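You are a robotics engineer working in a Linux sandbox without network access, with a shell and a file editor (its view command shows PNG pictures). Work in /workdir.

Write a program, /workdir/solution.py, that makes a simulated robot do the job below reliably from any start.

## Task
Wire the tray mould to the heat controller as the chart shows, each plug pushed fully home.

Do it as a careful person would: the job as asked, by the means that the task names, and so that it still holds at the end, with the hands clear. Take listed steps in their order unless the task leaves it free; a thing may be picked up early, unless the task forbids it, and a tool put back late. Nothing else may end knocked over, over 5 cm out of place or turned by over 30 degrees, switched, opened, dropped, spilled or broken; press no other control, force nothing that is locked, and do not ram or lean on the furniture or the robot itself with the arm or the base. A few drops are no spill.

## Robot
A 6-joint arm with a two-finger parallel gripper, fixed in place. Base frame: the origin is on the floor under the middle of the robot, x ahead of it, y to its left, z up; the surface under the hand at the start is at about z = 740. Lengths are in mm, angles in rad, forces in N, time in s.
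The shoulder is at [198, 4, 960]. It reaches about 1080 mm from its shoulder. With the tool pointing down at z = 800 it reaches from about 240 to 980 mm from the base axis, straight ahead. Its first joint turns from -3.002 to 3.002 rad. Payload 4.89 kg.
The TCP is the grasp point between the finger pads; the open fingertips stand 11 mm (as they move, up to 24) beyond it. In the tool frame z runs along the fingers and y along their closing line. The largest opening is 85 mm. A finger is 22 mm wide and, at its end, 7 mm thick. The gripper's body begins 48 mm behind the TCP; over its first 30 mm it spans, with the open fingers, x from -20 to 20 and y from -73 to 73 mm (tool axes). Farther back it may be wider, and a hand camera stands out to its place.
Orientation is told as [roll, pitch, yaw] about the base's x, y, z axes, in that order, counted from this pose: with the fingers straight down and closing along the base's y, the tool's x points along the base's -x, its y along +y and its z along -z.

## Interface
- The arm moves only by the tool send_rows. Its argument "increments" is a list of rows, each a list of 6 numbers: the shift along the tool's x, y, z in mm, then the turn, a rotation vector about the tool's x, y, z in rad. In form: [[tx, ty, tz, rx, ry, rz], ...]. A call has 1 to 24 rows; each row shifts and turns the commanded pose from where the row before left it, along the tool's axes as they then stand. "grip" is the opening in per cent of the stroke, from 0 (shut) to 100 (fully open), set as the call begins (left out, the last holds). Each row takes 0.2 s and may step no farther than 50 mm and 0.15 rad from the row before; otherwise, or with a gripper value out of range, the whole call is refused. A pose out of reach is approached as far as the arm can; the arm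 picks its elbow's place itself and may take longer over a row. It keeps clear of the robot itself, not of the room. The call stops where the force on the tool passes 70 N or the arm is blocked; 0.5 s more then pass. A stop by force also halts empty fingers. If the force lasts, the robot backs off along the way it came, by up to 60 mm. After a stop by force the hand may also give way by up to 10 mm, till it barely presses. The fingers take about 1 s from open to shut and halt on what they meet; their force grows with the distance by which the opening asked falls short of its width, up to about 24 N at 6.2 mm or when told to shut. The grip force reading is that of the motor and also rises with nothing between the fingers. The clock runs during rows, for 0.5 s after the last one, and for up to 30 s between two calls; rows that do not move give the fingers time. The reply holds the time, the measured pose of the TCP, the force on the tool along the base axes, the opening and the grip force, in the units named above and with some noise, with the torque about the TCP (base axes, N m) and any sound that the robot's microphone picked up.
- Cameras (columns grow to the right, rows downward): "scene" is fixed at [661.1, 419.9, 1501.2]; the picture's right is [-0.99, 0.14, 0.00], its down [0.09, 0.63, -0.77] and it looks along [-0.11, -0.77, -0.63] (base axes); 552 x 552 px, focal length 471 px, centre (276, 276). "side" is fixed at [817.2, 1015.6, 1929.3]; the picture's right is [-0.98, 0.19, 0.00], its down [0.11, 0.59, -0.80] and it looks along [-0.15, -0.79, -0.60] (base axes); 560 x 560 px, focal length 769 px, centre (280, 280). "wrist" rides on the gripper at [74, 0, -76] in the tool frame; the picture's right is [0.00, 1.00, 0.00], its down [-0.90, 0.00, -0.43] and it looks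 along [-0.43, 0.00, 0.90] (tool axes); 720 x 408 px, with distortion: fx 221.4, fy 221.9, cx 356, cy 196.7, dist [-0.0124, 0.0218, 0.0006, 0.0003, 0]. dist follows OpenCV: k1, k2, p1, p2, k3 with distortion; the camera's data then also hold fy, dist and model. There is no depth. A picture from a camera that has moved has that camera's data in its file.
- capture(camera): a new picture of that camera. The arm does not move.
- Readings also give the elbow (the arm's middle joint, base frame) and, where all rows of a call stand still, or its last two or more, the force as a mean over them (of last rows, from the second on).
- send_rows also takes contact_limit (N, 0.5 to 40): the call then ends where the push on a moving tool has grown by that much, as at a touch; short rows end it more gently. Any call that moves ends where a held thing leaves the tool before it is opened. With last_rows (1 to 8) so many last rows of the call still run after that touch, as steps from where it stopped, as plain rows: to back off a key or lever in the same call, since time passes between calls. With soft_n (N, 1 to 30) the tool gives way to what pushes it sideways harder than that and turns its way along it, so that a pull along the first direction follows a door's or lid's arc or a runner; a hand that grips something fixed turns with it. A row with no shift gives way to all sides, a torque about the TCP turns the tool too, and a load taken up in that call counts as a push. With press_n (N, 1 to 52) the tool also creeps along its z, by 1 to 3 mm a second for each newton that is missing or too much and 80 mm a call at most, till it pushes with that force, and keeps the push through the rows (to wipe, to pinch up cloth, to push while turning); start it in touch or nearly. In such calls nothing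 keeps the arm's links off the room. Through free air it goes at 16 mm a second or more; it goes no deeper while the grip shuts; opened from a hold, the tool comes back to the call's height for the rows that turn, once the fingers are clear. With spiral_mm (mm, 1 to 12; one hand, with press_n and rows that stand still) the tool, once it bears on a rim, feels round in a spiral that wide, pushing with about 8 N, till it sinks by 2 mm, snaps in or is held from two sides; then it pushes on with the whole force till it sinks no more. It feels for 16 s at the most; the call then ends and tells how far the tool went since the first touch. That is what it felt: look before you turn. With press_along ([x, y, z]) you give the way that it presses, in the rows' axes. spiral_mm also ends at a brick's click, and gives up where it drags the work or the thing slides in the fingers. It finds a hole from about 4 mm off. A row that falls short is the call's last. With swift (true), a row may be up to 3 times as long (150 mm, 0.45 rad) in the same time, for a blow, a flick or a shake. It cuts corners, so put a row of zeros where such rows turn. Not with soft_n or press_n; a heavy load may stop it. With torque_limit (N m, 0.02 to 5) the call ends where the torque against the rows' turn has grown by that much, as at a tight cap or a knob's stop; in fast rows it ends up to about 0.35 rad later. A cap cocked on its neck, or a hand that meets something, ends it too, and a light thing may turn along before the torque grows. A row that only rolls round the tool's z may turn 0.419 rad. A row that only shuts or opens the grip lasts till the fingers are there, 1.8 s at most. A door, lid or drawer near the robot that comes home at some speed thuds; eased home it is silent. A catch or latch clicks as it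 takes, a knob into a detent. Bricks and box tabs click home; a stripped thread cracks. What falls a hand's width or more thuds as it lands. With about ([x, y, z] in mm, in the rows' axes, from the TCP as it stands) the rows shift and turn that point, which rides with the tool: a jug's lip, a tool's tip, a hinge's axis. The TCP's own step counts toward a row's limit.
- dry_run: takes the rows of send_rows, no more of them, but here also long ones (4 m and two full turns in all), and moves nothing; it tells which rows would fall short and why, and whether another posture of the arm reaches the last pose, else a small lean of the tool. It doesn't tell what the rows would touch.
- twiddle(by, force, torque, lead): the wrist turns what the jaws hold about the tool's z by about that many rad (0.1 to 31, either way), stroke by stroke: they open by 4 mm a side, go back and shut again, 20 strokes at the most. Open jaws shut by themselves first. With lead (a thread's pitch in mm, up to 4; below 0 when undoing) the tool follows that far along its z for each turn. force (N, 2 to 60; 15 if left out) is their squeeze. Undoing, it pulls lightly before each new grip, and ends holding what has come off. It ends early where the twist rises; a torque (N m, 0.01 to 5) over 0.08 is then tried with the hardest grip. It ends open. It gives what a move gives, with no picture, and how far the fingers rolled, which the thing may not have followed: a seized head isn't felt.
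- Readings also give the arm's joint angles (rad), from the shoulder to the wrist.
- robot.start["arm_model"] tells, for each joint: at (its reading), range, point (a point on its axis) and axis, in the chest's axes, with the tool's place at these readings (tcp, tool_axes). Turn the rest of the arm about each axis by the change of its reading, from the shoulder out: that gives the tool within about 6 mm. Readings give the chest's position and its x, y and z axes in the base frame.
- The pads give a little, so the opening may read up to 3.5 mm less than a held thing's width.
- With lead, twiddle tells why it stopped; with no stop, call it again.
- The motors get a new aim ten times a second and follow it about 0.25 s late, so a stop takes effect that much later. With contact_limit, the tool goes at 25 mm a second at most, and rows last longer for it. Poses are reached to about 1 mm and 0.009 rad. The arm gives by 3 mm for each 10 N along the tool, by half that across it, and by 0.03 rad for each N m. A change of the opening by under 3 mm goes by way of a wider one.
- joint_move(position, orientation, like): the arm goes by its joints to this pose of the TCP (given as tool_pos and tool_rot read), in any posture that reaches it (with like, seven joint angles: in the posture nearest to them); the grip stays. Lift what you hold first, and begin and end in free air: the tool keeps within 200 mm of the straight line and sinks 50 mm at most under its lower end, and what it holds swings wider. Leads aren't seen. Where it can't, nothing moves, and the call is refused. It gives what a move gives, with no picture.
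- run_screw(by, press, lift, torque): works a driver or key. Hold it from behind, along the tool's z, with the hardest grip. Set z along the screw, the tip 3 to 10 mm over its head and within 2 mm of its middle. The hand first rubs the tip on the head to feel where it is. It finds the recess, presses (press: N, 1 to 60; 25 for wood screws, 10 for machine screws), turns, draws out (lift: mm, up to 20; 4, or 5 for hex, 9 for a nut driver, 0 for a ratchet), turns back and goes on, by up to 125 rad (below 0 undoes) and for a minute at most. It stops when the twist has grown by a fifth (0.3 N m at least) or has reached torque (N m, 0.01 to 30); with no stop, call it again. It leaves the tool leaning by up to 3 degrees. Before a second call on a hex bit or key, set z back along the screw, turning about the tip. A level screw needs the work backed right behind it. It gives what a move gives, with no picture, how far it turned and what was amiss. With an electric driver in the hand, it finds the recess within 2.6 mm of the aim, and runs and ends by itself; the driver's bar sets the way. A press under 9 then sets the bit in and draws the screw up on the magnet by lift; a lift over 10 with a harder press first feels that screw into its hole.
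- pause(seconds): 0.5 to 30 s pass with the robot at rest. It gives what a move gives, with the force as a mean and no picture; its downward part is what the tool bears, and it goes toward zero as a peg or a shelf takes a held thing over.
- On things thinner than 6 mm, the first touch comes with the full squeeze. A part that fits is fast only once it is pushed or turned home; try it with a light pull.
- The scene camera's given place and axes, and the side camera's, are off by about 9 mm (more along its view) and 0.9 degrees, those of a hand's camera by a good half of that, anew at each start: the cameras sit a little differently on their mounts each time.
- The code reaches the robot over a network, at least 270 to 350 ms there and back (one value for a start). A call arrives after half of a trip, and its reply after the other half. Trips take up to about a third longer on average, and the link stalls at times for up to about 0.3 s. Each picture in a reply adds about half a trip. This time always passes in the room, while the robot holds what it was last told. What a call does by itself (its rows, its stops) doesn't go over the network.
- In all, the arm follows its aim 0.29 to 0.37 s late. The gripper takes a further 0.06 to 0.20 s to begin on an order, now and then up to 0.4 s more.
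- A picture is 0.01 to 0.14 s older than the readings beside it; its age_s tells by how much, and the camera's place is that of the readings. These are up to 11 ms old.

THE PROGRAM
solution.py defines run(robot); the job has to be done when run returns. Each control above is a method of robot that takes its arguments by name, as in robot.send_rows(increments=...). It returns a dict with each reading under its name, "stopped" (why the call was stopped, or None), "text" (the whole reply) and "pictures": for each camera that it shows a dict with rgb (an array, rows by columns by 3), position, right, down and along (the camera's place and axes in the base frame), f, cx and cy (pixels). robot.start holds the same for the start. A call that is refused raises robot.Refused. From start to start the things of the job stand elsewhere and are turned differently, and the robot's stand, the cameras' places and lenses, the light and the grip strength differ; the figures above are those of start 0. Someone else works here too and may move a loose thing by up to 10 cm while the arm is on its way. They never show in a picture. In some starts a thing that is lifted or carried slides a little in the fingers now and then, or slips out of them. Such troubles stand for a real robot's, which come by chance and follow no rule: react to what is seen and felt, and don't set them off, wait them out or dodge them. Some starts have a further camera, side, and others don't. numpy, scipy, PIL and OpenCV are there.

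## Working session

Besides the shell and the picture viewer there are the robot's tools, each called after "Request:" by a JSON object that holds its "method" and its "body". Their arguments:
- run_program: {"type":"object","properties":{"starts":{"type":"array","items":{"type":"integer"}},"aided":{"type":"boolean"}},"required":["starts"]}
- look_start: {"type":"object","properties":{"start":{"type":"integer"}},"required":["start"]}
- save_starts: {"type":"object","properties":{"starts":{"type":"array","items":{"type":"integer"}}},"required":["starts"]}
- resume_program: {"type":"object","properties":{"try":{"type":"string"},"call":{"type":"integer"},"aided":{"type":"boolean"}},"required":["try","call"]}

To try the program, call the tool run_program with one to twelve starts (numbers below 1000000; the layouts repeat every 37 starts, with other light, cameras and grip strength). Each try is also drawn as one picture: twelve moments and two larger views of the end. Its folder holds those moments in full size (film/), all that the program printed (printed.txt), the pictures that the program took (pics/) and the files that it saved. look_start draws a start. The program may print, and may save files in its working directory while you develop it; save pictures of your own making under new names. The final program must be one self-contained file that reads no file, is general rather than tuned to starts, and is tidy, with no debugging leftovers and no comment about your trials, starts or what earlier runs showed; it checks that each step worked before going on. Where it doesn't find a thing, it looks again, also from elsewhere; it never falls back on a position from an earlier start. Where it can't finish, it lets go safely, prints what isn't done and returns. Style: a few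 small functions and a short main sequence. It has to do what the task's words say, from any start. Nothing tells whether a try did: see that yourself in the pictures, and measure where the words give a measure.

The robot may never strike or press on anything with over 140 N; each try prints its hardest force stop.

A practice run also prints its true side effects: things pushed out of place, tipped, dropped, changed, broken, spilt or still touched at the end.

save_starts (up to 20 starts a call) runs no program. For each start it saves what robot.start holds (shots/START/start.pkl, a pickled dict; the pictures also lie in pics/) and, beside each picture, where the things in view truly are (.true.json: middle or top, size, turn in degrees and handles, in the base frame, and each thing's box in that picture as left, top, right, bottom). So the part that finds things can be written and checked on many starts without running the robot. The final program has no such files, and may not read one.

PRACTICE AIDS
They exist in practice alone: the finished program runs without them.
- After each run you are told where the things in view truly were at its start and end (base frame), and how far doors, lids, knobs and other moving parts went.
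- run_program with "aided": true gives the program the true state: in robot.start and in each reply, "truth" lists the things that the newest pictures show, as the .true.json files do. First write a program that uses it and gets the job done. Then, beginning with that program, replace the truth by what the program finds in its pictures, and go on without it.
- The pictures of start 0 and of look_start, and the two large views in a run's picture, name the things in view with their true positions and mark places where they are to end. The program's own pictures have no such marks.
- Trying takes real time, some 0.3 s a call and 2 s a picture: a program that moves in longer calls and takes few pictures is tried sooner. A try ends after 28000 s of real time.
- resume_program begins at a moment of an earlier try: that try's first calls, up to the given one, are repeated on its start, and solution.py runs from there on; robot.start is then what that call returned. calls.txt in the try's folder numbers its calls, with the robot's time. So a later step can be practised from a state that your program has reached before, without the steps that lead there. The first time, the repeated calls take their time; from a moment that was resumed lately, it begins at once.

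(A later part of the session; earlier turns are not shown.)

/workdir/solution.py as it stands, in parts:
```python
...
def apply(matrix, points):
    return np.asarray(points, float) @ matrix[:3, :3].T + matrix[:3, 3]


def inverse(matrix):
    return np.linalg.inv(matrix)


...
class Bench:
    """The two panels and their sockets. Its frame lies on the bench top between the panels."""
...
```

```bash
cd /workdir && cat src/d_chart.py src/e_plugs.py src/f_bench.py src/g_leads.py
```

```text
# ---------------------------------------------------------------- the chart

def chart_rows(view, kind):
    """The lettering at both ends of each row of this colour: two boxes joined by a line."""
    mask = cv2.morphologyEx(np.uint8(kind * view.tint > 0.04), cv2.MORPH_CLOSE, np.ones((1, 15), np.uint8))
    upright = -np.sign(view.pose[2, 1])
    flat = np.float32([[12, 12], [468, 12], [468, 54], [12, 54]])
    rows = []
    for contour in cv2.findContours(mask, cv2.RETR_EXTERNAL, cv2.CHAIN_APPROX_NONE)[0]:
        hull, (_, _, width, height) = cv2.convexHull(contour), cv2.boundingRect(contour)
        if width < max(100, 4 * height) or not 0.3 < cv2.contourArea(contour) / (cv2.contourArea(hull) + 1) < 0.8:
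            continue
        corners = cv2.approxPolyN(np.float32(hull), 4).reshape(-1, 2)
        if len(corners) == 4:
            corners = corners if cv2.contourArea(corners, True) > 0 else corners[::-1]
            corners = np.roll(corners, -np.argmax(upright * (np.roll(corners, -1, 0) - corners)[:, 0]), 0)
            row = cv2.warpPerspective(view.rgb[..., 2], cv2.getPerspectiveTransform(corners, flat), (480, 66))
            rows.append((row[:, :140], row[:, -140:]))
    return rows


def likeness(box, label):
    """How well a socket's label matches the lettering in a box of the chart."""
    label = cv2.GaussianBlur(label, (0, 0), 1.2)
    return max(cv2.matchTemplate(box, cv2.resize(label, None, fx=wide, fy=high), cv2.TM_CCOEFF_NORMED).max()
               for wide in np.arange(0.8, 1.45, 0.05) for high in np.arange(0.8, 1.3, 0.06))


def assign(costs):
    """The cheapest choice of a different column for each row, and its lead over the next best."""
    rows, columns = costs.shape
    ranked = sorted((costs[range(rows), choice].sum(), choice)
                    for choice in itertools.permutations(range(columns), rows))
    return list(ranked[0][1]), ranked[1][0] - ranked[0][0] if len(ranked) > 1 else np.inf


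def read_chart(view, labels):
    """For each socket of the mould the controller's socket, or None if the chart isn't legible."""
    wiring = {}
    for kind in (RED, GREEN):
        rows, ends = chart_rows(view, kind), []
        if len(rows) != MOULD_KINDS.count(kind):
            return None
        for side, kinds in enumerate((MOULD_KINDS, CONTROLLER_KINDS)):
            sockets = np.flatnonzero(np.array(kinds) == kind)
            scores = np.array([[likeness(row[side], labels[side][i]) for i in sockets] for row in rows])
            best, margin = assign(-scores)
            note('chart', kind, side, scores[np.arange(3), best], margin) #DBG
            if margin < 0.08 or scores[np.arange(len(best)), best].min() < 0.6:
                return None
            ends.append(sockets[best].tolist())
        wiring.update(zip(*ends))
    return wiring


def socket_labels(view, frame):
    return [view.sample(view.rgb, apply(frame, face_points(y, LABEL_Z, 17, 8.5, 0.5)))[..., 2] for y in SOCKET_Y]


# ---------------------------------------------------------------- plugs

@dataclass(eq=False)
class Plug:
    kind: int
    frame: np.ndarray
    score: float = 0.0
    socket: "Socket" = None            # the one it is in, if any
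    lead: np.ndarray = None            # points along its half of the lead
    overview: View = None              # the view of the whole bench that it was found in
    close_view: View = None

    @property
    def half(self):
        return PLUG_HALF[self.kind]


BOX_EDGES = np.array([c for c in itertools.product((-1.0, 0.0, 1.0), repeat=3) if c.count(0) == 1])


def outline(half, eye, count):
    """Points on the outline of a plug's body seen from the eye, and their outward normals."""
    inner = half - PLUG_ROUNDING
    middles, axes = BOX_EDGES * inner, BOX_EDGES == 0
    normals = np.cross(axes, middles - eye)
    normals *= (np.sign((normals * middles).sum(1)) / np.linalg.norm(normals, axis=1))[:, None]
    seen = (normals * middles >= 0).all(1)
    points = middles + PLUG_ROUNDING * normals + np.linspace(-0.9, 0.9, count)[:, None, None] * axes * inner
    points, normals = points[:, seen].reshape(-1, 3), np.tile(normals[seen], (count, 1))
    beside_boot = (normals[:, 0] > -0.2) | (np.abs(points[:, 1]) > 5)
    return points[beside_boot], normals[beside_boot]


def plug_edges(view, plug, reach):
    """Along the plug's outline: how its freedoms move each point outward, how far out the
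    picture has the edge, and how well it shows it (per mm; zero where it shows none)."""
    eye = apply(inverse(plug.frame), view.pose[:3, 3])
    pixel = apply(inverse(view.pose), plug.frame[:3, 3])[2] / view.focal[0]
    points, normals = outline(plug.half, eye, 9)
    offsets = np.arange(-reach - 3 * pixel, reach + 3 * pixel, pixel / 4)
    lines = apply(plug.frame, points[:, None] + offsets[:, None] * normals[:, None])
    rough, fine = (np.maximum(-ndimage.gaussian_filter1d(np.clip(plug.kind * view.sample(image, lines), 0, top),
                                                         2.5, order=1, mode="nearest"), 0)
                   for image, top in ((view.tint, 0.2), (view.chroma, 255)))
    nearest = np.argmax(rough * np.exp(-(offsets / offsets[0]) ** 2), 1)
    found = offsets[nearest]
    for _ in range(3):
        weights = fine ** 2 * np.exp(-((offsets - found[:, None]) / (1.5 * pixel)) ** 2) + 1e-9
        found = weights @ offsets / weights.sum(1)
    clear = (rough[np.arange(len(rough)), nearest] > 0.004) & (np.abs(found) < reach + pixel)
    clear &= (normals[:, 0] < 0.2) | (plug.socket is None)
    return np.c_[normals, np.cross(points, normals)], found, clear / pixel


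def fit_plug(views, plug, spread, reaches=(5, 3, 2)):
    """Fits the plug's outline to the views, each of its six freedoms within about spread.

    The score of the result is the share of the outline that was found."""
    change, spread = np.zeros(6), np.asarray(spread, float)
    for reach in reaches:
        moved = replace(plug, frame=plug.frame @ nudge(change))
        jacobian, found, sharp = map(np.concatenate, zip(*(plug_edges(view, moved, reach) for view in views)))
        step = np.zeros(6)
        for tolerance in (2 * reach, reach, reach / 2, reach / 2):
            trust = (sharp / (1 + ((found - jacobian @ step) / tolerance) ** 2)) ** 2
            step = np.linalg.solve(jacobian.T * trust @ jacobian + np.diag(spread ** -2),
                                   jacobian.T @ (trust * found) - change / spread ** 2)
        change += step
    share = np.mean((sharp > 0) & (np.abs(found - jacobian @ step) * sharp < 1.5))
    fit_plug.dbg = jacobian, found - jacobian @ step, sharp #DBG
    return replace(plug, frame=plug.frame @ nudge(change), score=share)


def plug_scores(view, kind, frame, shifts):
    """How much the view looks like a plug at this frame, for each shift of it."""
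    half = PLUG_HALF[kind]
    points, normals = outline(half, apply(inverse(frame), view.pose[:3, 3]), 4)
    parts = [np.r_[points - 2 * normals, grid([-9, 0, 9], 0, half[2])], points + 2.5 * normals,
             grid([-24.5, -22], 0, 2), grid([-31, -35], 0, 0), grid([24, 28], [-3, 3], 2).reshape(-1, 3),
             grid([-45, -22, 0, 22, 45], [-28, 28], -half[2]).reshape(-1, 3)]
    places = apply(frame, np.concatenate(parts)) + shifts[:, None]
    cuts = np.cumsum([len(part) for part in parts])[:-1]
    colour, foreign, light = view.probe(kind, places)
    body, around, boot, lead, pins, _ = (part.mean(1) for part in np.split(colour, cuts, 1))
    hidden = [part.mean(1) for part in np.split(foreign, cuts, 1)]
    light = np.split(light, cuts, 1)
    dark = np.clip(1.5 - 2 * light[2].mean(1) / (np.percentile(light[5], 75, axis=1) + 1), 0, 1)
    return (1.3 * (body + 0.6 * hidden[0]) - 0.8 * around + 0.3 * np.maximum(dark * (1 - boot / 2), hidden[2] / 2)
            + 0.15 * (lead + hidden[3] / 2) - 0.15 * pins - 0.75)


def rear_signs(view, kind, frame):
    """How clearly a plug at this frame has a black boot and a thin lead behind it, and brass ahead."""
    boot = view.sample(view.light, apply(frame, grid([-25, -23, -21], [-1, 0, 1], 2))).mean()
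    lead = view.probe(kind, apply(frame, grid([-35, -31], [-8, 0, 8], 1)))[0].mean(0)
    pins = view.sample(view.rgb, apply(frame, grid([21, 23, 25], [-6, -5, 5, 6], 2)))
    brass = np.clip(8 * (pins[..., :2].min(-1) - pins[..., 2]) / (pins.sum(-1) + 30), 0, 1).mean()
    return np.array([-np.log(boot + 10), lead @ [-0.3, 1, -0.3], brass * (kind == GREEN)])


def right_way_round(view, plug, earlier):
    """The plug, turned end for end if the view, or the earlier plugs near it, speak for that."""
    turned = plug.frame @ pose(rotation=turn(np.pi))
    signs = np.clip(rear_signs(view, plug.kind, plug.frame) - rear_signs(view, plug.kind, turned), -1, 1).sum()
    right_way_round.dbg = signs #DBG
    signs += np.clip(sum(other.frame[:3, 0] @ plug.frame[:3, 0] * np.exp(-(distance(other.frame, plug.frame) / 70) ** 2)
                         for other in earlier), -0.9, 0.9)
    return plug if signs >= 0 else replace(plug, frame=turned)


def find_plugs(view, area, depth, width, kind):
    """The plugs that lie on the bench within these ranges of x and y of the frame area, clearest first."""
    places = apply(area, grid(np.arange(*depth, 2.0), np.arange(*width, 2.0), PLUG_HALF[kind][2]))
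    bridged = cv2.morphologyEx(view.sample(view.colour(kind), places), cv2.MORPH_CLOSE, np.ones((5, 5)))
    blobs, count = ndimage.label(cv2.blur(bridged, (7, 7)) > 0.8)
    guesses = []
    for blob in range(1, count + 1):
        middles = places[blobs == blob]
        middles = middles[::len(middles) // 500 + 1]
        shifts = middles - middles.mean(0)
        for yaw in np.arange(0, 2 * np.pi, 0.2):
            frame = pose(middles.mean(0), turn(yaw))
            scores = plug_scores(view, kind, frame, shifts)
            guesses += [Plug(kind, pose(shifts[i]) @ frame, scores[i])
                        for i in np.argsort(-scores)[:30] if scores[i] > 0.4]
    guesses.sort(key=lambda plug: -plug.score)
    cores = np.array([apply(plug.frame, grid([-0.7, 0, 0.7], [-0.5, 0.5], 0) * plug.half) for plug in guesses])
    plugs, free = [], np.ones(len(guesses), bool)
    while free.any():
        plugs.append(guesses[np.argmax(free)])
        free &= ~(np.abs(apply(inverse(plugs[-1].frame), cores)) < plugs[-1].half)[..., :2].all(3).any((1, 2))
    return plugs


# ---------------------------------------------------------------- getting to know the bench

@dataclass(eq=False)
class Socket:
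    name: str
    kind: int
    frame: np.ndarray                  # that of a plug which is fully home in it
    partner: "Socket" = None           # the one that the chart joins it to
    filled: bool = False
    tries: int = 0                     # steps spent on filling it


class Bench:
    """The two panels and their sockets. Its frame lies on the bench top between the panels."""

    def __init__(self, panels):
        self.panels = panels
        self.frame = between(*panels)
        self.mould, self.controller = (
            [Socket(name, kind, panel @ pose([-PLUG_HALF[kind][0], y, 0])) for name, kind, y in zip(*row, SOCKET_Y)]
            for panel, row in zip(panels, ((MOULD_NAMES, MOULD_KINDS), (CONTROLLER_NAMES, CONTROLLER_KINDS))))
        self.sockets = [socket for pair in zip(self.mould[::-1], self.controller) for socket in pair]
        face = grid([-3, 20], np.arange(-141, 142, 6), np.arange(-39, 40, 6)).reshape(-1, 3)
        self.faces = np.concatenate([apply(panel, face) for panel in panels])
        self.bumps = []                # points where the fingers have lately met something unseen

    def local(self, frame):
        return inverse(self.frame) @ frame

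    def hides(self, view, frame):
        """Whether a panel stands between the camera and this place."""
        eye, place = self.local(view.pose)[:3, 3], self.local(frame)[:3, 3]
        return place[0] > -5 and abs(np.interp(0, [eye[0], place[0]], [eye[1], place[1]])) < 300


def between(mould, controller):
    ahead = mould[:3, 0] + controller[:3, 0]
    return pose((mould + controller)[:3, 3] / 2 - SOCKET_HEIGHT * UP, turn(np.arctan2(ahead[1], ahead[0])))


def panel_guesses(arm):
    """Where the panels may be: first from the pictures at hand, then from looking round."""
    spotted = [spot_panels(View(picture)) for picture in arm.robot.start["pictures"].values()]
    yield from sorted(spotted, key=lambda guess: -guess[0])
    for bearing in (0.0, -0.8, 0.0, 0.8):
        yield spot_panels(arm.look_from(hand(turn(bearing) @ [520, 0, BENCH_Z + 330], bearing, 0.5)))
        yield spot_panels(arm.look("scene"))


def panel_views(arm, panel, mount):
    """Close views of a panel from all round. The first shows its labels best."""
    views = []
    for bearing, elevation, tilt, roll, away in PANEL_LOOKS:
        bearing, elevation, tilt, roll = np.radians([bearing, elevation, tilt, roll])
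        camera = pose(-away * turn(bearing, elevation)[:, 0], turn(bearing, tilt, roll)[:, [1, 2, 0]])
        if arm.reaches(panel @ camera @ inverse(mount)):
            views.append(arm.look_from(panel @ camera @ inverse(mount)))
    return views


def find_bench(arm):
    """Measures the panels and the hand camera's mount. Returns the bench and its sockets' labels."""
    for score, panels in panel_guesses(arm):
        if score < 0.1:
            continue
        view = arm.look_from(between(*panels) @ hand([-160, 0, 215], 0, 0.45))
        panels, _, good = adjust([view], panels, find_labels, 50, 1.5, mount_play=0.01)
        note('rough', score, good) #DBG
        if min(good) < 2:
            continue
        mount = inverse(arm.pose) @ view.given
        views = [panel_views(arm, panel, mount) for panel in panels]
        for finder, reach, noise in ((find_labels, 30, 1.5), (find_labels, 8, 1.5),
                                     (find_rings, 4, 0.3), (find_rings, 2, 0.3)):
            panels, correction, good = adjust(views[0] + views[1], panels, finder, reach, noise)
        note('fine', good, adjust.dbg[2] * ([1]*3+[1000]*3+[1,1,57.296]*2+[1])) #DBG
        if min(good) >= 12:
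            arm.correction = correction
            keep('cal', panels, correction) #DBG
            return Bench(panels), [socket_labels(seen[0], panel) for seen, panel in zip(views, panels)]
    raise Failed("the mould and the controller were not found")


def find_wiring(arm, bench, labels):
    """Gives each socket its partner from the chart behind the mould."""
    for position, lean in (([10, 150, 260], 1.3), ([-60, 150, 260], 1.35), ([30, 150, 310], 1.25),
                           ([-60, 0, 280], 1.35), ([-60, 280, 280], 1.35), ([-60, -150, 300], 1.35)):
        wiring = read_chart(arm.look_from(bench.frame @ hand(position, 0, lean)), labels)
        if wiring:
            for a, b in wiring.items():
                bench.mould[a].partner, bench.controller[b].partner = bench.controller[b], bench.mould[a]
            return
    raise Failed("the chart could not be read")


# ---------------------------------------------------------------- which two plugs share a lead

def lead_costs(view, kind):
    """An image that is zero along leads of this kind and low where something may hide them."""
    tint = kind * cv2.GaussianBlur(view.tint, (0, 0), 0.6)
    ridge = np.clip(tint / np.maximum(cv2.dilate(tint, np.ones((5, 5))), 0.05), 0, 1)
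    hidden = cv2.dilate(np.maximum(view.colour(-kind), view.light < 0.35 * np.median(view.light)), np.ones((3, 3)))
    return (1 - ridge) ** 2 * (1 - 0.8 * hidden)


def follow(view, costs, plug, bench_z, steps=31):
    """Ways from the plug to the middle of its lead, best first: rows of x, y, heading, cost and all points passed."""
    boot = apply(plug.frame, [BOOT_END, 0, 0])
    ways = np.array([[*apply(plug.frame, [BOOT_END, y, 0])[:2], heading(plug.frame) + np.pi, y * y / 8]
                     for y in np.arange(-4.5, 5, 1.5)])
    stride, bends = LEAD_LENGTH / 2 / steps, np.array([0, 1, -1, 2, -2, 3.5, -3.5, 6, -6, 9, -9]) * 0.055
    for step in range(steps):
        height = bench_z + LEAD_RADIUS + (boot[2] - bench_z - LEAD_RADIUS) * np.exp(-(step * stride / 110) ** 2)
        ways = np.repeat(ways, len(bends), 0)
        ways[:, 2:4] += np.resize(np.c_[bends, 15 * bends ** 2], (len(ways), 2))
        for _ in range(2):
            ways[:, :2] += stride / 2 * np.c_[np.cos(ways[:, 2]), np.sin(ways[:, 2])]
            points = np.c_[ways[:, :2], np.full(len(ways), height)]
            ways[:, 3] += 2 * (1 - view.sample(1 - costs, points))
        ways = np.c_[ways, points][np.argsort(ways[:, 3])]
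        distinct = np.unique(np.round(ways[:, :3] / [2.5, 2.5, 0.15]) @ [1e8, 1e4, 1], return_index=True)[1]
        ways = ways[np.sort(distinct)[:500]]
    return ways


def joining_cost(ways, others, slack):
    """The least cost of two half leads that meet, give or take slack in their length."""
    gap = others[None, :, :2] - ways[:, None, :2]
    bend = wrap(others[None, :, 2] + np.pi - ways[:, None, 2])
    middle, apart = ways[:, None, 2] + bend / 2, np.linalg.norm(gap, axis=2)
    aside = gap[..., 1] * np.cos(middle) - gap[..., 0] * np.sin(middle)
    cost = (aside / (2 + apart / 8)) ** 2 + 15 * bend ** 2 / (1 + apart / 8) + 4 * np.log1p((apart / slack) ** 2)
    return (ways[:, None, 3] + others[None, :, 3] + cost + apart / 10).min()


def trace(view, plugs, bench_z):
    """Notes where each plug's lead runs. Returns for each two plugs the cost of taking them for one lead's ends."""
    costs = lead_costs(view, plugs[0].kind)
    ways = [follow(view, costs, plug, bench_z) for plug in plugs]
    for plug, way in zip(plugs, ways):
        plug.lead = way[0, 4:].reshape(-1, 3)
    table = np.zeros((len(plugs), len(plugs)))
    for i, j in itertools.combinations(range(len(plugs)), 2):
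        slack = 30 if plugs[i].socket or plugs[j].socket else 10
        table[i, j] = table[j, i] = joining_cost(ways[i], ways[j], slack) - ways[i][0, 3] - ways[j][0, 3]
    trace.dbg = ways #DBG
    return np.minimum(table, 30)


class Leads:
    """The six plugs of one kind, followed from look to look, and the cost of each way to pair them."""

    def __init__(self):
        self.plugs, self.costs = [], np.zeros(len(PAIRINGS))
        self.handled = None            # the index of the plug that the hand has moved since the last look

    def update(self, view, plugs, bench_z):
        costs = self.carried_over(plugs) if self.plugs else 0.0
        trust = 0.25 if any(plug.socket for plug in plugs) else 0.5
        traced = trace(view, plugs, bench_z)[range(6), PAIRINGS].sum(1) / 2
        note('pairing', plugs[0].kind, 'kept', np.argmin(costs), np.ptp(np.sort(costs + 0 * traced)[:2]), 'traced', np.argmin(traced), np.ptp(np.sort(traced)[:2]), 'min score', min(p.score for p in plugs)) #DBG
        self.plugs, self.costs, self.handled = plugs, costs + trust * traced, None

    def carried_over(self, plugs):
        """The costs for the plugs as they lie now. Plugs mostly stay put unless their lead was handled."""
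        marks = [np.array([apply(plug.frame, grid([-20, 20], 0, 0)).ravel() for plug in some])
                 for some in (self.plugs, plugs)]
        moved = np.linalg.norm(marks[0][:, None] - marks[1], axis=2) / np.sqrt(2)
        still, shifted = ((1 + (moved / scale) ** 2) ** -2 / scale ** 2 for scale in (5, 50))
        orders = np.array(list(itertools.permutations(range(6))))
        costs = dict.fromkeys(map(tuple, PAIRINGS), np.inf)
        for pairing, cost in zip(PAIRINGS, self.costs - self.costs.min()):
            stirred = np.where(pairing == self.handled, 0.8, 0.1) * [1e-4 if p.socket else 1 for p in self.plugs]
            surprise = -np.log(still + stirred[:, None] * (shifted - still))[range(6), orders].sum(1)
            for order, total in zip(orders, cost + surprise):
                renamed = tuple(order[pairing[np.argsort(order)]])
                costs[renamed] = min(costs[renamed], total)
        return np.array(list(costs.values()))

    def other_end(self, plug):
        """The plug at the other end of this one's lead, and how much more any other would cost."""
        ends = PAIRINGS[:, self.plugs.index(plug)]
        best = ends[np.argmin(self.costs)]
        return self.plugs[best], self.costs[ends != best].min() - self.costs.min()


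def plugs_in_view(view, bench, kind, earlier):
    """The plugs of a kind in their sockets, then the loose ones; six at the most."""
    top = grid([-12, -6, 0, 6], [-5, 0, 5], PLUG_HALF[kind][2])
    seated = [Plug(kind, socket.frame, 1.0, socket) for socket in bench.sockets if socket.kind == kind
              and socket.filled and view.probe(kind, apply(socket.frame, top))[0].mean() > 0.5]
    loose = [right_way_round(view, replace(fit_plug([view], plug, LYING, (4, 3)), score=plug.score, overview=view), earlier)
             for plug in find_plugs(view, bench.frame, (-440, 70), (-640, 640), kind)
             if not bench.hides(view, plug.frame) and not any(covers(view, other, plug) for other in seated)]
    return (seated + loose)[:6]


def covers(view, plug, other):
    """Whether the other plug is seen through this one, and so is only its image."""
    sight = np.linspace(view.pose[:3, 3], other.frame[:3, 3], 200)
    return (np.abs(apply(inverse(plug.frame), sight)) < plug.half + 2).all(1).any()


def survey(arm, bench, leads):
    """Finds all twelve plugs, from further places where one isn't seen well."""
    best = {kind: (0.0, None, None) for kind in leads}
    for position, lean in SURVEY_LOOKS:
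        view = arm.look_from(bench.frame @ hand(position, 0, lean), opening=85)
        keep('over') #DBG
        for kind in leads:
            plugs = plugs_in_view(view, bench, kind, leads[kind].plugs)
            clarity = min(plug.score for plug in plugs) if len(plugs) == 6 else 0.0
            best[kind] = max(best[kind], (clarity, view, plugs), key=lambda seen: seen[0])
        if min(seen[0] for seen in best.values()) > 0.58:
            break
    for kind, (_, view, plugs) in best.items():
        if not plugs:
            raise Failed("not all plugs are to be seen")
        leads[kind].update(view, plugs, bench.frame[2, 3])
    for socket in bench.sockets:
        socket.filled = any(plug.socket is socket for plug in leads[socket.kind].plugs)
    audit(bench, leads) #DBG
```

```bash
cd /workdir && cat src/h_grips.py src/i_handle.py src/j_job.py
```

```text
# ---------------------------------------------------------------- choosing a grip

@dataclass
class Grip:
    tool: np.ndarray                   # the tool's pose in the plug's frame
    width: float


def fingertip(opening):
    """How far the fingertips stand beyond the TCP."""
    return 24 - (opening / 2 - 4.7) ** 2 / 114


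def side_grip(plug, lean=0.25, along=-1.0, lift=0.0):
    """By its two sides, with the pins free."""
    tips = [along, 0, 1.5 + lift + 11 * np.sin(lean) - plug.half[2]]
    return Grip(hand(tips, 0, lean) @ pose([0, 0, -fingertip(2 * plug.half[1])]), 2 * plug.half[1])


def boot_grip(plug):
    """By the boot, so that the fingers can push against the back of the body."""
    return Grip(side_grip(plug, 0.0, -plug.half[0] - 13, -4.0 if plug.socket else -0.5).tool, BOOT_WIDTH)


def end_grips():
    """By the ends of the body, above the boot and the pins: this needs no room beside the plug."""
    return [Grip(hand([0, 0, 0], side * np.pi / 2, lean) @ pose([aside, 0, -5.3 - fingertip(PLUG_LENGTH)]), PLUG_LENGTH)
            for lean, aside in ((0.5, 1), (-0.5, -1), (0.3, 4), (-0.3, -4)) for side in (1, -1)]


def clutter(plug, along=0.0):
    """The share of the bench on both sides of a plug that leads or other plugs cover."""
    sides = np.outer([-1, 1], plug.half[1] + np.arange(4, 14, 2)).ravel()
    red, green, _ = plug.close_view.probe(RED, apply(plug.frame, grid(along + np.arange(-13, 14, 2), sides, 0)))
    return (red + green).mean()


def side_grips(plug):
    """The grips that clear the leads beside the plug come first; the others keep above them."""
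    lifts = {along: 3.7 * (clutter(plug, along) > 0.03) for along in (-1.0, -7.0, 2.0)}
    return [side_grip(plug, lean, along, lifts[along]) for lean in (0.25, 0.42) for along in sorted(lifts, key=lifts.get)]


def obstacles(bench, plugs):
    points = [bench.faces, *bench.bumps]
    for plug in plugs:
        body = grid(np.linspace(-1, 1, 5), np.linspace(-1, 1, 3), [0, 1]).reshape(-1, 3) * (plug.half - 0.5)
        ends = [[x, side * y, 2] for x, y in ((BOOT_END, 3), (-22, 4.5), (23, 6.5), (PIN_TIP, 6.5)) for side in (-1, 1)]
        points.append(apply(plug.frame, np.r_[body, ends]))
    return np.concatenate(points)


def room(frame, grip, points):
    """How far the hand keeps from the points when it takes a plug at this frame."""
    half = (grip.width + FINGER_PLAY) / 2
    x, y, z = apply(inverse(frame @ grip.tool), points).T
    # Fingertips, fingers, knuckles, links, body and camera: from x, to x, half width, from height.
    parts = np.array([[-11, 11, half + 7.5, 0], [-11, 11, half + 12, 12], [-20, 20, half + 32, 38],
                      [-20, 20, 60, 55], [-20, 20, 68, 68], [-60, 105, 48, 78]]).T[..., None]
    return np.max([parts[0] - x, x - parts[1], np.abs(y) - parts[2], parts[3] + z - fingertip(grip.width)], 0).min()


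def first_grip(arm, grips, frames, points, least=0.0):
    """The first of the grips that has the least room asked, and is within reach, at all of these frames."""
    return next((grip for grip in grips if all(room(frame, grip, points) > least for frame in frames)
                 and all(arm.reaches(frame @ grip.tool) for frame in frames)), None)


def under_lead(bench, frame, socket, margin=55):
    """Whether a plug at this frame would lie under the leads from this socket and the filled ones."""
    x, y = bench.local(frame)[:2, 3]
    span = [bench.local(other.frame)[1, 3] for other in bench.sockets if other.filled or other is socket]
    return x > -200 and max(min(span) - y, y - max(span)) < margin + x / 4


def crosses(lead, plug, margin=3):
    """Whether any of these points of a lead lies over or under the plug."""
    x, y, _ = apply(inverse(plug.frame), lead).T
    return ((np.abs(x) < plug.half[0] + margin) & (np.abs(y) < plug.half[1] + margin)).any()


def covered(plug):
    """Whether something lies on the plug, whose top is otherwise evenly lit."""
    top = grid(np.linspace(-1, 1, 14), np.linspace(-1, 1, 10), 1) * (plug.half - [4, 3.5, 0])
    colour, _, light = plug.close_view.probe(plug.kind, apply(plug.frame, top))
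    low, high = np.percentile(colour * light, [4, 75])
    return low < 0.8 * high


def free_places(bench, plug, anchor, neighbours):
    """Frames near the plug where it could be laid and then taken by its sides, best first."""
    places, here, points = [], bench.local(plug.frame), obstacles(bench, neighbours)
    yaw = np.clip(heading(here), -1.9, 1.9)
    tether = max(distance(plug.frame, anchor.frame), LEAD_LENGTH + (-40 if anchor.socket else 40))
    for x, y in here[:2, 3] + grid(np.arange(-150, 91, 15), np.arange(-90, 91, 15)).reshape(-1, 2):
        frame = bench.frame @ pose([x, y, plug.half[2]], turn(yaw))
        shift, drag = (frame - plug.frame)[:3, 3], max(distance(frame, anchor.frame) - tether, 0)
        if -290 < x < -80 and drag < (30 if anchor.socket else 90) and np.linalg.norm(shift) > 25:
            space = min(room(frame, side_grip(plug), points), 20)
            slack = plug.lead + np.linspace(shift, 0, len(plug.lead))
            taut = np.linspace(slack[0], slack[-1], len(slack))
            crossed = sum(crosses(np.r_[slack, taut], other, 6) for other in neighbours if not other.socket)
            cost = (np.linalg.norm(shift) + 2 * drag + 80 * crossed - 4 * space - 15 * min(space, 5)
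                    + 1.2 * max(220 - abs(y), 0) + 300 * clutter(replace(plug, frame=frame)))
            places.append((cost, frame))
    return [frame for _, frame in sorted(places, key=lambda place: place[0])]


# ---------------------------------------------------------------- handling a plug

def clear_height(bench, tool, height=125.0):
    """The tool's pose, raised if need be until the hand is clear of all plugs and leads."""
    return raised(tool, max(height - bench.local(tool)[2, 3], 0))


def postures(view, bench, plug):
    """Fits of a plug to a close view and its overview: on the bench, or on top of something."""
    sight = plug.overview.pose[:3, 3] - plug.frame[:3, 3]
    for height, spread, doubt in ((0, LYING, 0.0), (7, FREE, 0.15), (15, FREE, 0.15)):
        x, y = bench.local(pose(sight * height / sight[2]) @ plug.frame)[:2, 3]
        for found in find_plugs(view, raised(bench.frame, height), (x - 14, x + 14), (y - 14, y + 14), plug.kind)[:1]:
            fit = fit_plug([view, plug.overview], found, spread)
            yield replace(fit, score=fit.score - doubt)


def look_closely(arm, bench, plug):
    """Gives a loose plug its close view, and from that a better place."""
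    if plug.close_view:
        return
    x, y = bench.local(plug.frame)[:2, 3]
    looks = [bench.frame @ hand([min(x + 45, 0), y, 125], 0, lean) for lean in (0.2, 0.45)]
    view = arm.look_from(next(filter(arm.reaches, looks), looks[-1]))
    keep('close', replace(plug)) #DBG
    best = max(postures(view, bench, plug), key=lambda fit: fit.score, default=None)
    if not best:
        raise Failed("a plug is no longer where it was")
    plug.frame, plug.close_view = right_way_round(view, best, [plug]).frame, view
    note('close', vec(bench.local(plug.frame)), plug.half[2], best.score, 'way', right_way_round.dbg) #DBG


def take(arm, bench, plug, grip):
    """Shuts the fingers on a plug. Returns the plug's frame in the tool's."""
    above = plug.frame @ grip.tool @ pose([0, 0, -28])
    nearer = arm.look_from(clear_height(bench, above), above, opening=max(grip.width, 2 * plug.half[1]) + FINGER_PLAY)
    seen = fit_plug([plug.close_view, nearer], plug, SEATED if plug.socket else FREE)
    keep('above', replace(seen)) #DBG
    note('above', vec(inverse(plug.frame) @ seen.frame), seen.score, fit_plug([nearer], seen, HELD).score, 'grip', vec(grip.tool @ pose([0, 0, 23.5], FINGERS_DOWN))) #DBG
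    if fit_plug([nearer], seen, HELD).score < 0.35:
        raise Failed("a plug is no longer where it was")
    frame = seen.frame
    if bench.local(frame)[2, 3] < plug.half[2] + 1.5:
        frame = pose([*frame[:2, 3], bench.frame[2, 3] + plug.half[2]], turn(heading(frame)))
    target = frame @ grip.tool
    arm.move(target @ pose([0, 0, -20]) @ inverse(arm.pose) @ arm.aim, rest=1, opening=grip.width + FINGER_PLAY)
    arm.settle(target @ pose([0, 0, -20]))
    arm.move(arm.aim @ pose([0, 0, 20]), step=5, rest=1, contact_limit=8)
    note('down', vec(inverse(target) @ arm.pose), arm.reading['force']) #DBG
    if (inverse(target) @ arm.pose)[2, 3] > -3:
        arm.move(opening=0, rest=2)
        note('shut', arm.reading['gripper_width'], arm.reading['force']) #DBG
    if not -3 < arm.reading["gripper_width"] - grip.width < 1.6:
        tips = grid(0, np.array([-1, 1]) * (grip.width / 2 + FINGER_PLAY), fingertip(grip.width))
        bench.bumps.append(apply(arm.pose, tips))
        raise Failed("something is in the fingers' way")
    held = inverse(grip.tool)
    held[[0, 2], 3] = (inverse(arm.pose) @ frame)[[0, 2], 3]
    arm.look(); keep('shut', replace(plug, frame=arm.pose @ held, socket=None)) #DBG
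    return held


def check_hold(arm, grip):
    if abs(arm.reading["gripper_width"] - grip.width) > 3.5:
        raise Failed("a plug slipped from the fingers")


def release(arm, bench):
    arm.move(opening=min(arm.reading["gripper_width"], 34) + FINGER_PLAY, rest=2)
    back = arm.aim @ pose([0, 0, -30])
    arm.move(back, clear_height(bench, back), step=20)


def lay_down(arm, target, lift):
    """Carries what is held over to the tool pose target, lift above it, and lowers it till it touches."""
    over = raised(target, lift)
    if arm.move(raised(arm.aim, max(over[2, 3] - arm.aim[2, 3], 12)), over, raised(target, 14), step=15, rest=1):
        arm.move(raised(arm.aim, target[2, 3] + 0.5 - arm.pose[2, 3]), step=4, rest=1, contact_limit=6)


def push_home(arm, socket, held):
    """Pushes the held plug till it snaps in, bears hard or the fingers slide. True if it is home."""
    ahead, snapped = socket.frame[:3, 0], False
    for _ in range(14):
        force = -ahead @ arm.force
        sunk = (inverse(socket.frame) @ arm.pose @ held)[0, 3]
        note('  push', sunk, force) #DBG
        if snapped or force > SEATING_FORCE + (8 if sunk < -0.5 else 0) or sunk > 5:
            break
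        snapped = "snap" in arm.sounds
        arm.move(pose(ahead * np.clip((SEATING_FORCE - force) / 3, 2, 6)) @ arm.aim, step=2, rest=2)
    home = sunk > -3 and (snapped or force > SEATING_FORCE)
    for _ in range(3):
        force = -ahead @ arm.force
        if force > 6:
            arm.move(pose(-ahead * (force - 2) / 3.2) @ arm.aim, step=3, rest=2)
    note('  eased', vec(inverse(socket.frame) @ arm.pose @ held), socket.frame[:3, :3].T @ arm.force) #DBG
    return home


def insert(arm, socket, plug, grip, held):
    """Brings the held plug before the socket, checks how it sits in the fingers and pushes it home."""
    ahead = socket.frame[:3, 0]
    for attempt in range(2):
        view = arm.look_from(socket.frame @ pose([-48, 0, 0]) @ inverse(held), step=20)
        check_hold(arm, grip)
        seen = fit_plug([view], replace(plug, frame=arm.pose @ held), HELD, (8, 5, 3, 2))
        slid = inverse(arm.pose @ held) @ seen.frame
        keep('held', replace(plug, frame=arm.pose @ held, socket=None)) #DBG
        note('held', vec(slid), seen.score, 'true', true_offset(arm.pose @ held)) #DBG
        if socket.tries < 8 and (distance(slid, pose()) > 5 or seen.score < 0.7):
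            raise Failed("a plug slid in the fingers")
        if distance(slid, pose()) > 4 or attempt:
            held = held @ slid
        before = socket.frame @ pose([plug.half[0] - PIN_TIP - 4, 0, 0]) @ inverse(held)
        arm.move(before @ inverse(arm.pose) @ arm.aim, step=12, rest=1)
        arm.settle(before)
        arm.sounds = ""
        arm.move(pose(10 * ahead) @ arm.aim, step=2, rest=2)
        check_hold(arm, grip)
        note('enter', vec(inverse(socket.frame) @ arm.pose @ held), socket.frame[:3, :3].T @ arm.force) #DBG
        entered = -ahead @ arm.force < 10
        if not entered:
            arm.move(pose(-5 * ahead) @ arm.aim)
            arm.send([np.zeros(6)] * 3, press_n=15, spiral_mm=6, press_along=(ahead @ arm.aim[:3, :3]).tolist())
            arm.move(rest=2)
            note('spiral', vec(inverse(socket.frame) @ arm.pose @ held)) #DBG
        home = push_home(arm, socket, held)
        if home or (entered and (inverse(socket.frame) @ arm.pose @ held)[0, 3] > -2):
            return home
    raise Failed(f"the plug would not go into {socket.name}")


def check_seat(arm, bench, socket):
    """Looks down on the plug in the socket and pushes it in from behind if it stands proud."""
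    for _ in range(3):
        view = arm.look_from(socket.frame @ hand([10, 0, 85], 0, 0.15), opening=85)
        plug = fit_plug([view], Plug(socket.kind, socket.frame, socket=socket, close_view=view), SEATED, (9, 5, 3, 2))
        keep('seat', replace(plug, socket=None)) #DBG
        note('seat', socket.name, vec(inverse(socket.frame) @ plug.frame)[:2], plug.score, 'true', true_offset(socket.frame)) #DBG
        if plug.score < 0.3:
            break
        if (inverse(socket.frame) @ plug.frame)[0, 3] > -1.0:
            return
        note('RESEAT') #DBG
        held = take(arm, bench, plug, boot_grip(plug))
        arm.sounds = ""
        home = push_home(arm, socket, held @ pose([-2, 0, 0]))
        release(arm, bench)
        if home:
            return
    raise Failed(f"the plug in {socket.name} is not home")


# ---------------------------------------------------------------- the job

def others(leads, plug):
    return [other for some in leads.values() for other in some.plugs if other is not plug]


def choose_plug(bench, leads, socket):
    """The far end of the partner's lead, or else the handiest end of an unused lead."""
    own, side = leads[socket.kind], np.sign(bench.local(socket.frame)[1, 3])
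    if socket.partner.filled: #DBG
        note('MARGIN', own.other_end(next(plug for plug in own.plugs if plug.socket is socket.partner))[1]) #DBG
    wanted = socket.partner if socket.partner.filled else None

    def handiness(plug):
        x, y = bench.local(plug.frame)[:2, 3]
        space = room(plug.frame, side_grip(plug), obstacles(bench, others(leads, plug)))
        free = space > 2 and not any(crosses(other.lead, plug) for other in others(leads, plug))
        return (side * y > side * bench.local(own.other_end(plug)[0].frame)[1, 3],
                under_lead(bench, plug.frame, socket), free, -x)

    plugs = [plug for plug in own.plugs if not plug.socket and own.other_end(plug)[0].socket is wanted]
    if not plugs:
        raise Failed(f"no plug for {socket.name} was found")
    return max(plugs, key=handiness)


def stranded(bench, leads, plug, socket):
    """The other loose plugs that the hand could no longer get at once this one is in the socket."""
    far_end = leads[plug.kind].other_end(plug)[0]
    for other in sorted(others(leads, plug), key=lambda other: bench.local(other.frame)[0, 3]):
        cramped = room(other.frame, side_grip(other), bench.faces) < 0
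        if not other.socket and (under_lead(bench, other.frame, socket, 100 if cramped else 55)
                                 or (cramped and other is far_end)):
            yield other


def move_clear(arm, bench, leads, plug, socket, least):
    """Lays a plug where it can be taken by its sides later. False if there is no way to."""
    own, neighbours = leads[plug.kind], others(leads, plug)
    points = obstacles(bench, neighbours)
    look_closely(arm, bench, plug)
    grips = [grip for grip in side_grips(plug) + end_grips() + [boot_grip(plug)]
             if first_grip(arm, [grip], [plug.frame], points, least)]
    places = free_places(bench, plug, own.other_end(plug)[0], neighbours) if grips else []
    for place in [place for place in places if not under_lead(bench, place, socket)][:30]:
        grip = first_grip(arm, grips, [place], points, least)
        if grip:
            note('MOVE from', bench.local(plug.frame)[:2, 3], 'to', bench.local(place)[:2, 3], 'width', grip.width, 'least', least) #DBG
            own.handled = own.plugs.index(plug)
            held = take(arm, bench, plug, grip)
            lay_down(arm, place @ inverse(held), 24)
            check_hold(arm, grip)
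            plug.frame = place
            return True
    return False


def plug_in(arm, bench, leads, plug, socket, least):
    """Takes the plug by its sides and pushes it into the socket. False if there is no room to."""
    grip = first_grip(arm, side_grips(plug), [plug.frame, socket.frame @ pose([-3, 0, 0])],
                      obstacles(bench, others(leads, plug)), least)
    if not grip:
        return False
    note('PLUG', socket.name, least) #DBG
    leads[plug.kind].handled = leads[plug.kind].plugs.index(plug)
    held = take(arm, bench, plug, grip)
    taken = arm.pose
    try:
        arm.move(raised(arm.aim, 70), socket.frame @ pose([-65, 0, 35]) @ inverse(held), step=25)
        check_hold(arm, grip)
        home = insert(arm, socket, plug, grip, held)
    except Failed:
        if arm.reading["gripper_width"] > 3:
            arm.move(pose(-40 * socket.frame[:3, 0]) @ arm.aim, step=10)
            lay_down(arm, taken, 70)
        raise
    plug.frame, plug.socket, socket.filled = socket.frame, socket, True
    if not home:
        release(arm, bench)
        check_seat(arm, bench, socket)
    return True


def advance(arm, bench, leads, socket):
    """One step toward filling the socket: moves a badly placed plug, or else plugs the socket."""
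    wanted = choose_plug(bench, leads, socket)
    sure = leads[socket.kind].other_end(wanted)[1] > 5 or socket.tries > 3
    if not sure: note('UNSURE', leads[socket.kind].other_end(wanted)[1]) #DBG

    def move_one(plugs, least):
        return any(move_clear(arm, bench, leads, plug, None if plug is wanted else socket, least) for plug in plugs)

    for plug in [*stranded(bench, leads, wanted, socket), wanted] if socket.tries < 6 else [wanted]:
        look_closely(arm, bench, plug)
        loose = sorted((other for other in others(leads, plug) if not other.socket),
                       key=lambda other: distance(other.frame, plug.frame))
        on_top = [other for other in loose if crosses(np.r_[other.lead, [other.frame[:3, 3]]], plug)]
        beside = [other for other in loose if distance(other.frame, plug.frame) < 65]
        if covered(plug): note('COVERED', len(on_top)) #DBG
        if socket.tries < 9 and covered(plug) and move_one(on_top, 0):
            return
        for least in (1, -1.5, -5) if plug is wanted else (1, -1.5):
            if plug is wanted and (sure or least < 0) and plug_in(arm, bench, leads, plug, socket, least):
                return
            if move_one([plug, *beside], least):
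                return
    raise Failed(f"there is no room to take the plug for {socket.name}")


def wire(arm, bench):
    """Fills the sockets from the middle outward, so that no lead has to go round another."""
    leads, failures = {RED: Leads(), GREEN: Leads()}, 0
    trouble = "the plugs would not stay where they were put"
    while failures < 8 and max(socket.tries for socket in bench.sockets) < 20:
        try:
            survey(arm, bench, leads)
            socket = next((socket for socket in bench.sockets if not socket.filled), None)
            if not socket:
                for filled in bench.controller[::-1] + bench.mould[::-1]:
                    check_seat(arm, bench, filled)
                return
            note('=====', socket.name) #DBG
            socket.tries += 1
            advance(arm, bench, leads, socket)
            bench.bumps, failures = [], 0
        except Failed as failure:
            note('FAILED', failure) #DBG
            trouble, failures = str(failure), failures + 1
        finally:
            release(arm, bench)
    empty = ", ".join(socket.name for socket in bench.sockets if not socket.filled)
    raise Failed(f"{trouble}; sockets still empty: {empty or 'none'}")


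def run(robot):
    arm = Arm(robot)
    try:
        bench, labels = find_bench(arm)
        find_wiring(arm, bench, labels)
        wire(arm, bench)
        print("All six leads are wired as the chart shows.")
    except Failed as failure:
        print(f"The wiring is not done: {failure}.")
```

```bash
cd /workdir && ls runs | tail -14; d=$(ls -d runs/015_*63*); echo $d; ls $d; grep -n -E "seat|FAILED|RESEAT" $d/out.txt | tail -30
```

```text
013_start45
014_start43
015_start50
015_start54
015_start56
015_start57
015_start58
015_start60
015_start61
015_start62
015_start63
015_start66
015_start69
015_start70
runs/015_start63
calls.txt
film
film.png
log.pkl
out.txt
pics
printed.txt
solution.py
148:[264 519] FAILED a plug slipped from the fingers
192:[338 669] FAILED a plug slipped from the fingers
262:[452 897] seat SC [-0.1  0.4] 0.82 true [-0.7 -0.6 -0.2] 91
263:[454 899] seat SB [0.2 0.1] 0.82 true None
264:[456 902] seat SA [-0.9 -1. ] 0.82 true [-1.3 -1.6 -0.2] 91
265:[458 904] seat HC [-0.1  0.1] 0.81 true [ 0.4 -1.1 -0.2] 91
266:[460 906] seat HB [0.1 0.1] 0.81 true [ 0.4 -1.2 -0.2] 90
267:[462 908] seat HA [0.2 0. ] 0.81 true [ 0.4 -1.4 -0.2] 91
268:[464 911] seat S3 [0.2 0.4] 0.82 true [ 0.1 -1.1 -0.2] 90
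269:[466 913] seat H3 [-0.3  0.4] 0.81 true [ 0.5 -0.6 -1.2] 92
270:[468 916] seat S2 [0.4 0.3] 0.82 true [ 0.2 -0.  -0.2] 90
271:[470 918] seat H2 [0.  0.2] 0.81 true [ 0.5 -0.9 -0.2] 91
272:[472 920] seat S1 [0.4 0.2] 0.82 true None
273:[474 922] seat H1 [0.2 0. ] 0.81 true [ 0.6 -1.2 -0.2] 90
```

```bash
cd /workdir && cat summ.py; python summ.py '015_*'
```

```text
import sys,glob,re,pickle
for f in sorted(glob.glob('runs/'+sys.argv[1]+'/out.txt'),key=lambda f:int(f.split('start')[1][:-8])):
    t=open(f).read();o=[]
    try: g=max(a[1]['grasp_force'] for n,k,a in pickle.load(open(f[:-7]+'log.pkl','rb')) if k=='send_rows')
    except Exception: g=0
    for l in t.split('\n'):
        n=l[1:].split(' ')[0]
        if '=====' in l:
            if l[-2:] not in o: o.append(l[-2:])
        elif 'MOVE' in l: o.append({8:'mB',5:'mB',18:'mv',25:'mv'}.get(int(float(l.split()[-3])),'mE')+('' if float(l.split()[-1])>0 else '!'+n))
        elif 'PLUG' in l and float(l.split()[-1])<0: o.append('tight'+n)
        elif 'UNSURE' in l: o.append('unsure'+n)
        elif 'COVERED' in l: o.append('cov'+n)
        elif ' way ' in l and abs(float(l.split()[-1]))<.6 or ' way -' in l: o.append('way%s(%s)'%(n,l.split()[-1]))
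        elif 'FAILED' in l: o.append('F%s(%s)'%(n,l.split('FAILED ')[1][-22:]))
        elif 'AUDIT' in l: o.append('AUDIT%s(%s)'%(n,l.split('lead')[1]))
        elif 'MARGIN' in l and float(l.split()[-1])<8: o.append('m%s'%l.split()[-1])
        elif 'spiral' in l: o.append('sp'+n)
        elif 'RESEAT' in l: o.append('RESEAT'+n)
        elif 'SLID' in l: o.append('SLID'+n)
        elif 'left the tool' in l: o.append('DROP'+n)
        elif '!' in l and 'stopped' in l and 'as much as' not in l and 'sank' not in l: o.append('STOP%s(%s)'%(n,l.split(':')[1][:40]))
        elif 'Error' in l: o.append(l)
    print(f[5:-8],'g%.0f'%g,'snaps',t.count(' snap'),' '.join(o))
015_start50 g36 snaps 12 S3 HA H3 HB S2 mv HC H2 mE SA S1 mE mE mE SB H1 SC
015_start54 g31 snaps 12 S3 HA H3 HB S2 HC H2 mE SA S1 mE SB H1 SC
015_start56 g32 snaps 12 S3 HA H3 mE HB S2 HC H2 SA mE S1 mE SB H1 SC
015_start57 g20 snaps 12 S3 HA H3 HB S2 HC H2 SA mE S1 mE SB H1 SC
015_start58 g38 snaps 13 S3 HA H3 HB S2 mv HC mE mE H2 mE SA mv F278(is in the fingers' way) mE S1 mE SB mv H1 SC
015_start60 g36 snaps 12 S3 HA H3 HB S2 mE mB HC mE mE H2 mv SA S1 mE SB m7.18 way373(-1.58) mv H1 SC
015_start61 g22 snaps 12 S3 HA H3 HB S2 HC H2 SA mE S1 mE SB sp335 F348(ug slid in the fingers) sp373 H1 SC
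015_start62 g25 snaps 12 S3 HA H3 HB S2 sp163 HC H2 mE SA S1 mE DROP324 F324(ipped from the fingers) SB H1 SC
015_start63 g23 snaps 12 S3 HA H3 HB S2 mv HC mE H2 SA mv DROP264 F264(ipped from the fingers) mv S1 mE mv F338(ipped from the fingers) SB H1 SC
015_start66 g23 snaps 12 S3 HA H3 HB S2 mv HC H2 SA mE S1 mE SB H1 SC
015_start69 g44 snaps 12 S3 HA H3 HB S2 mE HC mE H2 SA mE S1 mE mE SB H1 SC
015_start70 g23 snaps 12 S3 HA H3 HB S2 mE mE HC H2 SA mv S1 mE SB H1 SC
```

```bash
cd /workdir && d=runs/015_start63; awk '/===== SA/{f=1} /===== S1/{f=0} f' $d/out.txt | cut -c1-170; cat $d/printed.txt | head -60
```

```text
[251 494] ===== SA
[251 494] MARGIN 28.24
[253 499] close [-151.4 -172.1    6.5    0.1   -0.   -79.2] 6.5 0.99 way 2.47
[253 499] MOVE from [-151.4 -172.1] to [-136.4 -202.1] width 25.0 least 1
[255 504] above [-0.2 -0.2  0.4  2.2 -0.2 -0.7] 0.96 0.94 grip [ -1.    0.   -2.3   0.  -14.3   0. ]
[261 514] down [ 0.7 -0.7  0.1  0.1 -0.2 -0.3] [0.2, -0.5, -0.6]
[262 516] shut 25.0 [0.0, -0.3, 0.6]
[264 519]   ! stopped in row 7: the held thing left the tool; the commanded pose is now the measured one 
[264 519] FAILED a plug slipped from the fingers
[268 527] pairing 1 kept 2 17.45 traced 2 4.5 min score 0.9
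[268 527] pairing -1 kept 6 21.69 traced 6 22.88 min score 0.93
[268 527] ===== SA
[268 527] MARGIN 28.67
[270 532] close [-152.5 -173.1    6.5    0.1   -0.1  -77.8] 6.5 1.0 way 2.62
[270 532] MOVE from [-152.5 -173.1] to [-122.5 -203.1] width 25.0 least 1
[272 537] above [-0.  -0.2  0.1  1.5 -1.5  0.2] 1.0 1.0 grip [ -1.    0.   -2.3   0.  -14.3   0. ]
[278 547] down [ 0.1 -1.6 -0.1  0.  -0.4  0.1] [0.8, -1.0, -0.3]
[279 549] shut 25.0 [0.7, -0.4, 0.1]
[286 562] pairing 1 kept 2 17.45 traced 2 4.55 min score 0.89
[286 562] pairing -1 kept 11 20.93 traced 11 10.22 min score 0.95
[286 562] ===== SA
[286 562] MARGIN 25.51
[288 568] close [-133.4 -342.5    6.5    0.1   -0.1  -83.8] 6.5 1.0 way 2.5
[288 568] PLUG SA 1
[290 573] above [-0.1 -0.3  0.4  2.5 -0.7  0.2] 1.0 1.0 grip [ -1.    0.   -2.3   0.  -14.3   0. ]
[294 580] down [-0.4  0.5 -0.2 -0.1  0.3 -0.1] [0.3, -0.7, 0.6]
[295 582] shut 25.3 [0.0, -0.1, 0.2]
[299 588] held [ 0.8  1.1  0.2 -0.  -1.4  0.1] 1.0 true [1.  0.5 0.1] 91
[302 595] enter [-8.7 -0.7 -0.2  0.1  0.2  0.1] [-4.2 -0.4  0.9]
[302 595]   push -8.7 4.19
[303 597]   push -4.87 10.25
[304 599]   !  snap
[304 599]   push -0.53 10.15
[305 601]   push 0.34 26.7
[306 603]   eased [ 0.3 -0.8 -0.7  0.2  0.4  0.1] [-5.  -0.6  0.4]
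[310 610] pairing 1 kept 2 17.45 traced 2 4.63 min score 0.88
[310 610] pairing -1 kept 3 22.95 traced 3 26.35 min score 0.59
All six leads are wired as the chart shows.
```

```bash
cd /workdir && cat > t22.py <<'E'
import pickle,sys,numpy as np
np.set_printoptions(precision=1,suppress=True,linewidth=200)
L=pickle.load(open(sys.argv[1]+'/log.pkl','rb'))
import solution as S
panels=[a for n,k,a in L if k=='cal'][0][0]
b=S.Bench(panels)
s=[s for s in b.sockets if s.name==sys.argv[2]][0]
for n,k,a in L:
    if k=='capture' and a[1].get('truth'):
        for x in a[1]['truth']:
            if 'plug' in x['name']:
                p=S.apply(S.inverse(s.frame),x['centre'])-[1.3,0,0]
                if np.linalg.norm(p)<12: print(n,p,{k:v for k,v in x.items() if k in('turn','tilt','size')})
E
python t22.py runs/015_start63 SA
```

```text
310 [ 0.1 -0.2 -0.2] {'size': [25.0, 13.0, 56.0], 'tilt': 91}
312 [ 0.1 -0.2 -0.2] {'size': [25.0, 13.0, 56.0], 'tilt': 91}
314 [ 0.1 -0.2 -0.2] {'size': [25.0, 13.0, 56.0], 'tilt': 91}
318 [ 0.1 -0.2 -0.2] {'size': [25.0, 13.0, 56.0], 'tilt': 91}
324 [ 0.1 -0.2 -0.2] {'size': [25.0, 13.0, 56.0], 'tilt': 91}
326 [ 0.1 -0.2 -0.2] {'size': [25.0, 13.0, 56.0], 'tilt': 91}
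328 [ 0.1 -0.2 -0.2] {'size': [25.0, 13.0, 56.0], 'tilt': 91}
336 [-0.6 -0.9 -2.2] {'size': [25.0, 13.0, 56.0], 'tilt': 95}
342 [-0.6 -2.3 -1.2] {'size': [25.0, 13.0, 56.0], 'tilt': 91}
344 [-0.6 -2.3 -1.2] {'size': [25.0, 13.0, 56.0], 'tilt': 91}
346 [-0.6 -2.3 -1.2] {'size': [25.0, 13.0, 56.0], 'tilt': 91}
353 [-0.6 -2.3 -1.2] {'size': [25.0, 13.0, 56.0], 'tilt': 91}
356 [-0.6 -2.3 -1.2] {'size': [25.0, 13.0, 56.0], 'tilt': 91}
370 [-0.6 -2.3 -1.2] {'size': [25.0, 13.0, 56.0], 'tilt': 91}
372 [-0.6 -2.3 -1.2] {'size': [25.0, 13.0, 56.0], 'tilt': 91}
374 [-0.6 -2.3 -1.2] {'size': [25.0, 13.0, 56.0], 'tilt': 91}
379 [-1.3 -1.6 -1.2] {'size': [25.0, 13.0, 56.0], 'tilt': 91}
382 [-1.3 -1.6 -0.2] {'size': [25.0, 13.0, 56.0], 'tilt': 91}
395 [-1.3 -1.6 -0.2] {'size': [25.0, 13.0, 56.0], 'tilt': 91}
397 [-1.3 -1.6 -0.2] {'size': [25.0, 13.0, 56.0], 'tilt': 91}
399 [-1.3 -1.6 -0.2] {'size': [25.0, 13.0, 56.0], 'tilt': 91}
407 [-1.3 -1.6 -0.2] {'size': [25.0, 13.0, 56.0], 'tilt': 91}
410 [-1.3 -1.6 -0.2] {'size': [25.0, 13.0, 56.0], 'tilt': 91}
424 [-1.3 -1.6 -0.2] {'size': [25.0, 13.0, 56.0], 'tilt': 91}
426 [-1.3 -1.6 -0.2] {'size': [25.0, 13.0, 56.0], 'tilt': 91}
428 [-1.3 -1.6 -0.2] {'size': [25.0, 13.0, 56.0], 'tilt': 91}
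436 [-1.3 -1.6 -0.2] {'size': [25.0, 13.0, 56.0], 'tilt': 91}
439 [-1.3 -1.6 -0.2] {'size': [25.0, 13.0, 56.0], 'tilt': 91}
450 [-1.3 -1.6 -0.2] {'size': [25.0, 13.0, 56.0], 'tilt': 91}
452 [-1.3 -1.6 -0.2] {'size': [25.0, 13.0, 56.0], 'tilt': 91}
454 [-1.3 -1.6 -0.2] {'size': [25.0, 13.0, 56.0], 'tilt': 91}
456 [-1.3 -1.6 -0.2] {'size': [25.0, 13.0, 56.0], 'tilt': 91}
458 [-1.3 -1.6 -0.2] {'size': [25.0, 13.0, 56.0], 'tilt': 91}
460 [-1.3 -1.6 -0.2] {'size': [25.0, 13.0, 56.0], 'tilt': 91}
462 [-1.3 -1.6 -0.2] {'size': [25.0, 13.0, 56.0], 'tilt': 91}
464 [-1.3 -1.6 -0.2] {'size': [25.0, 13.0, 56.0], 'tilt': 91}
466 [-1.3 -1.6 -0.2] {'size': [25.0, 13.0, 56.0], 'tilt': 91}
468 [-1.3 -1.6 -0.2] {'size': [25.0, 13.0, 56.0], 'tilt': 91}
470 [-1.3 -1.6 -0.2] {'size': [25.0, 13.0, 56.0], 'tilt': 91}
472 [-1.3 -1.6 -0.2] {'size': [25.0, 13.0, 56.0], 'tilt': 91}
474 [-1.3 -1.6 -0.2] {'size': [25.0, 13.0, 56.0], 'tilt': 91}
```

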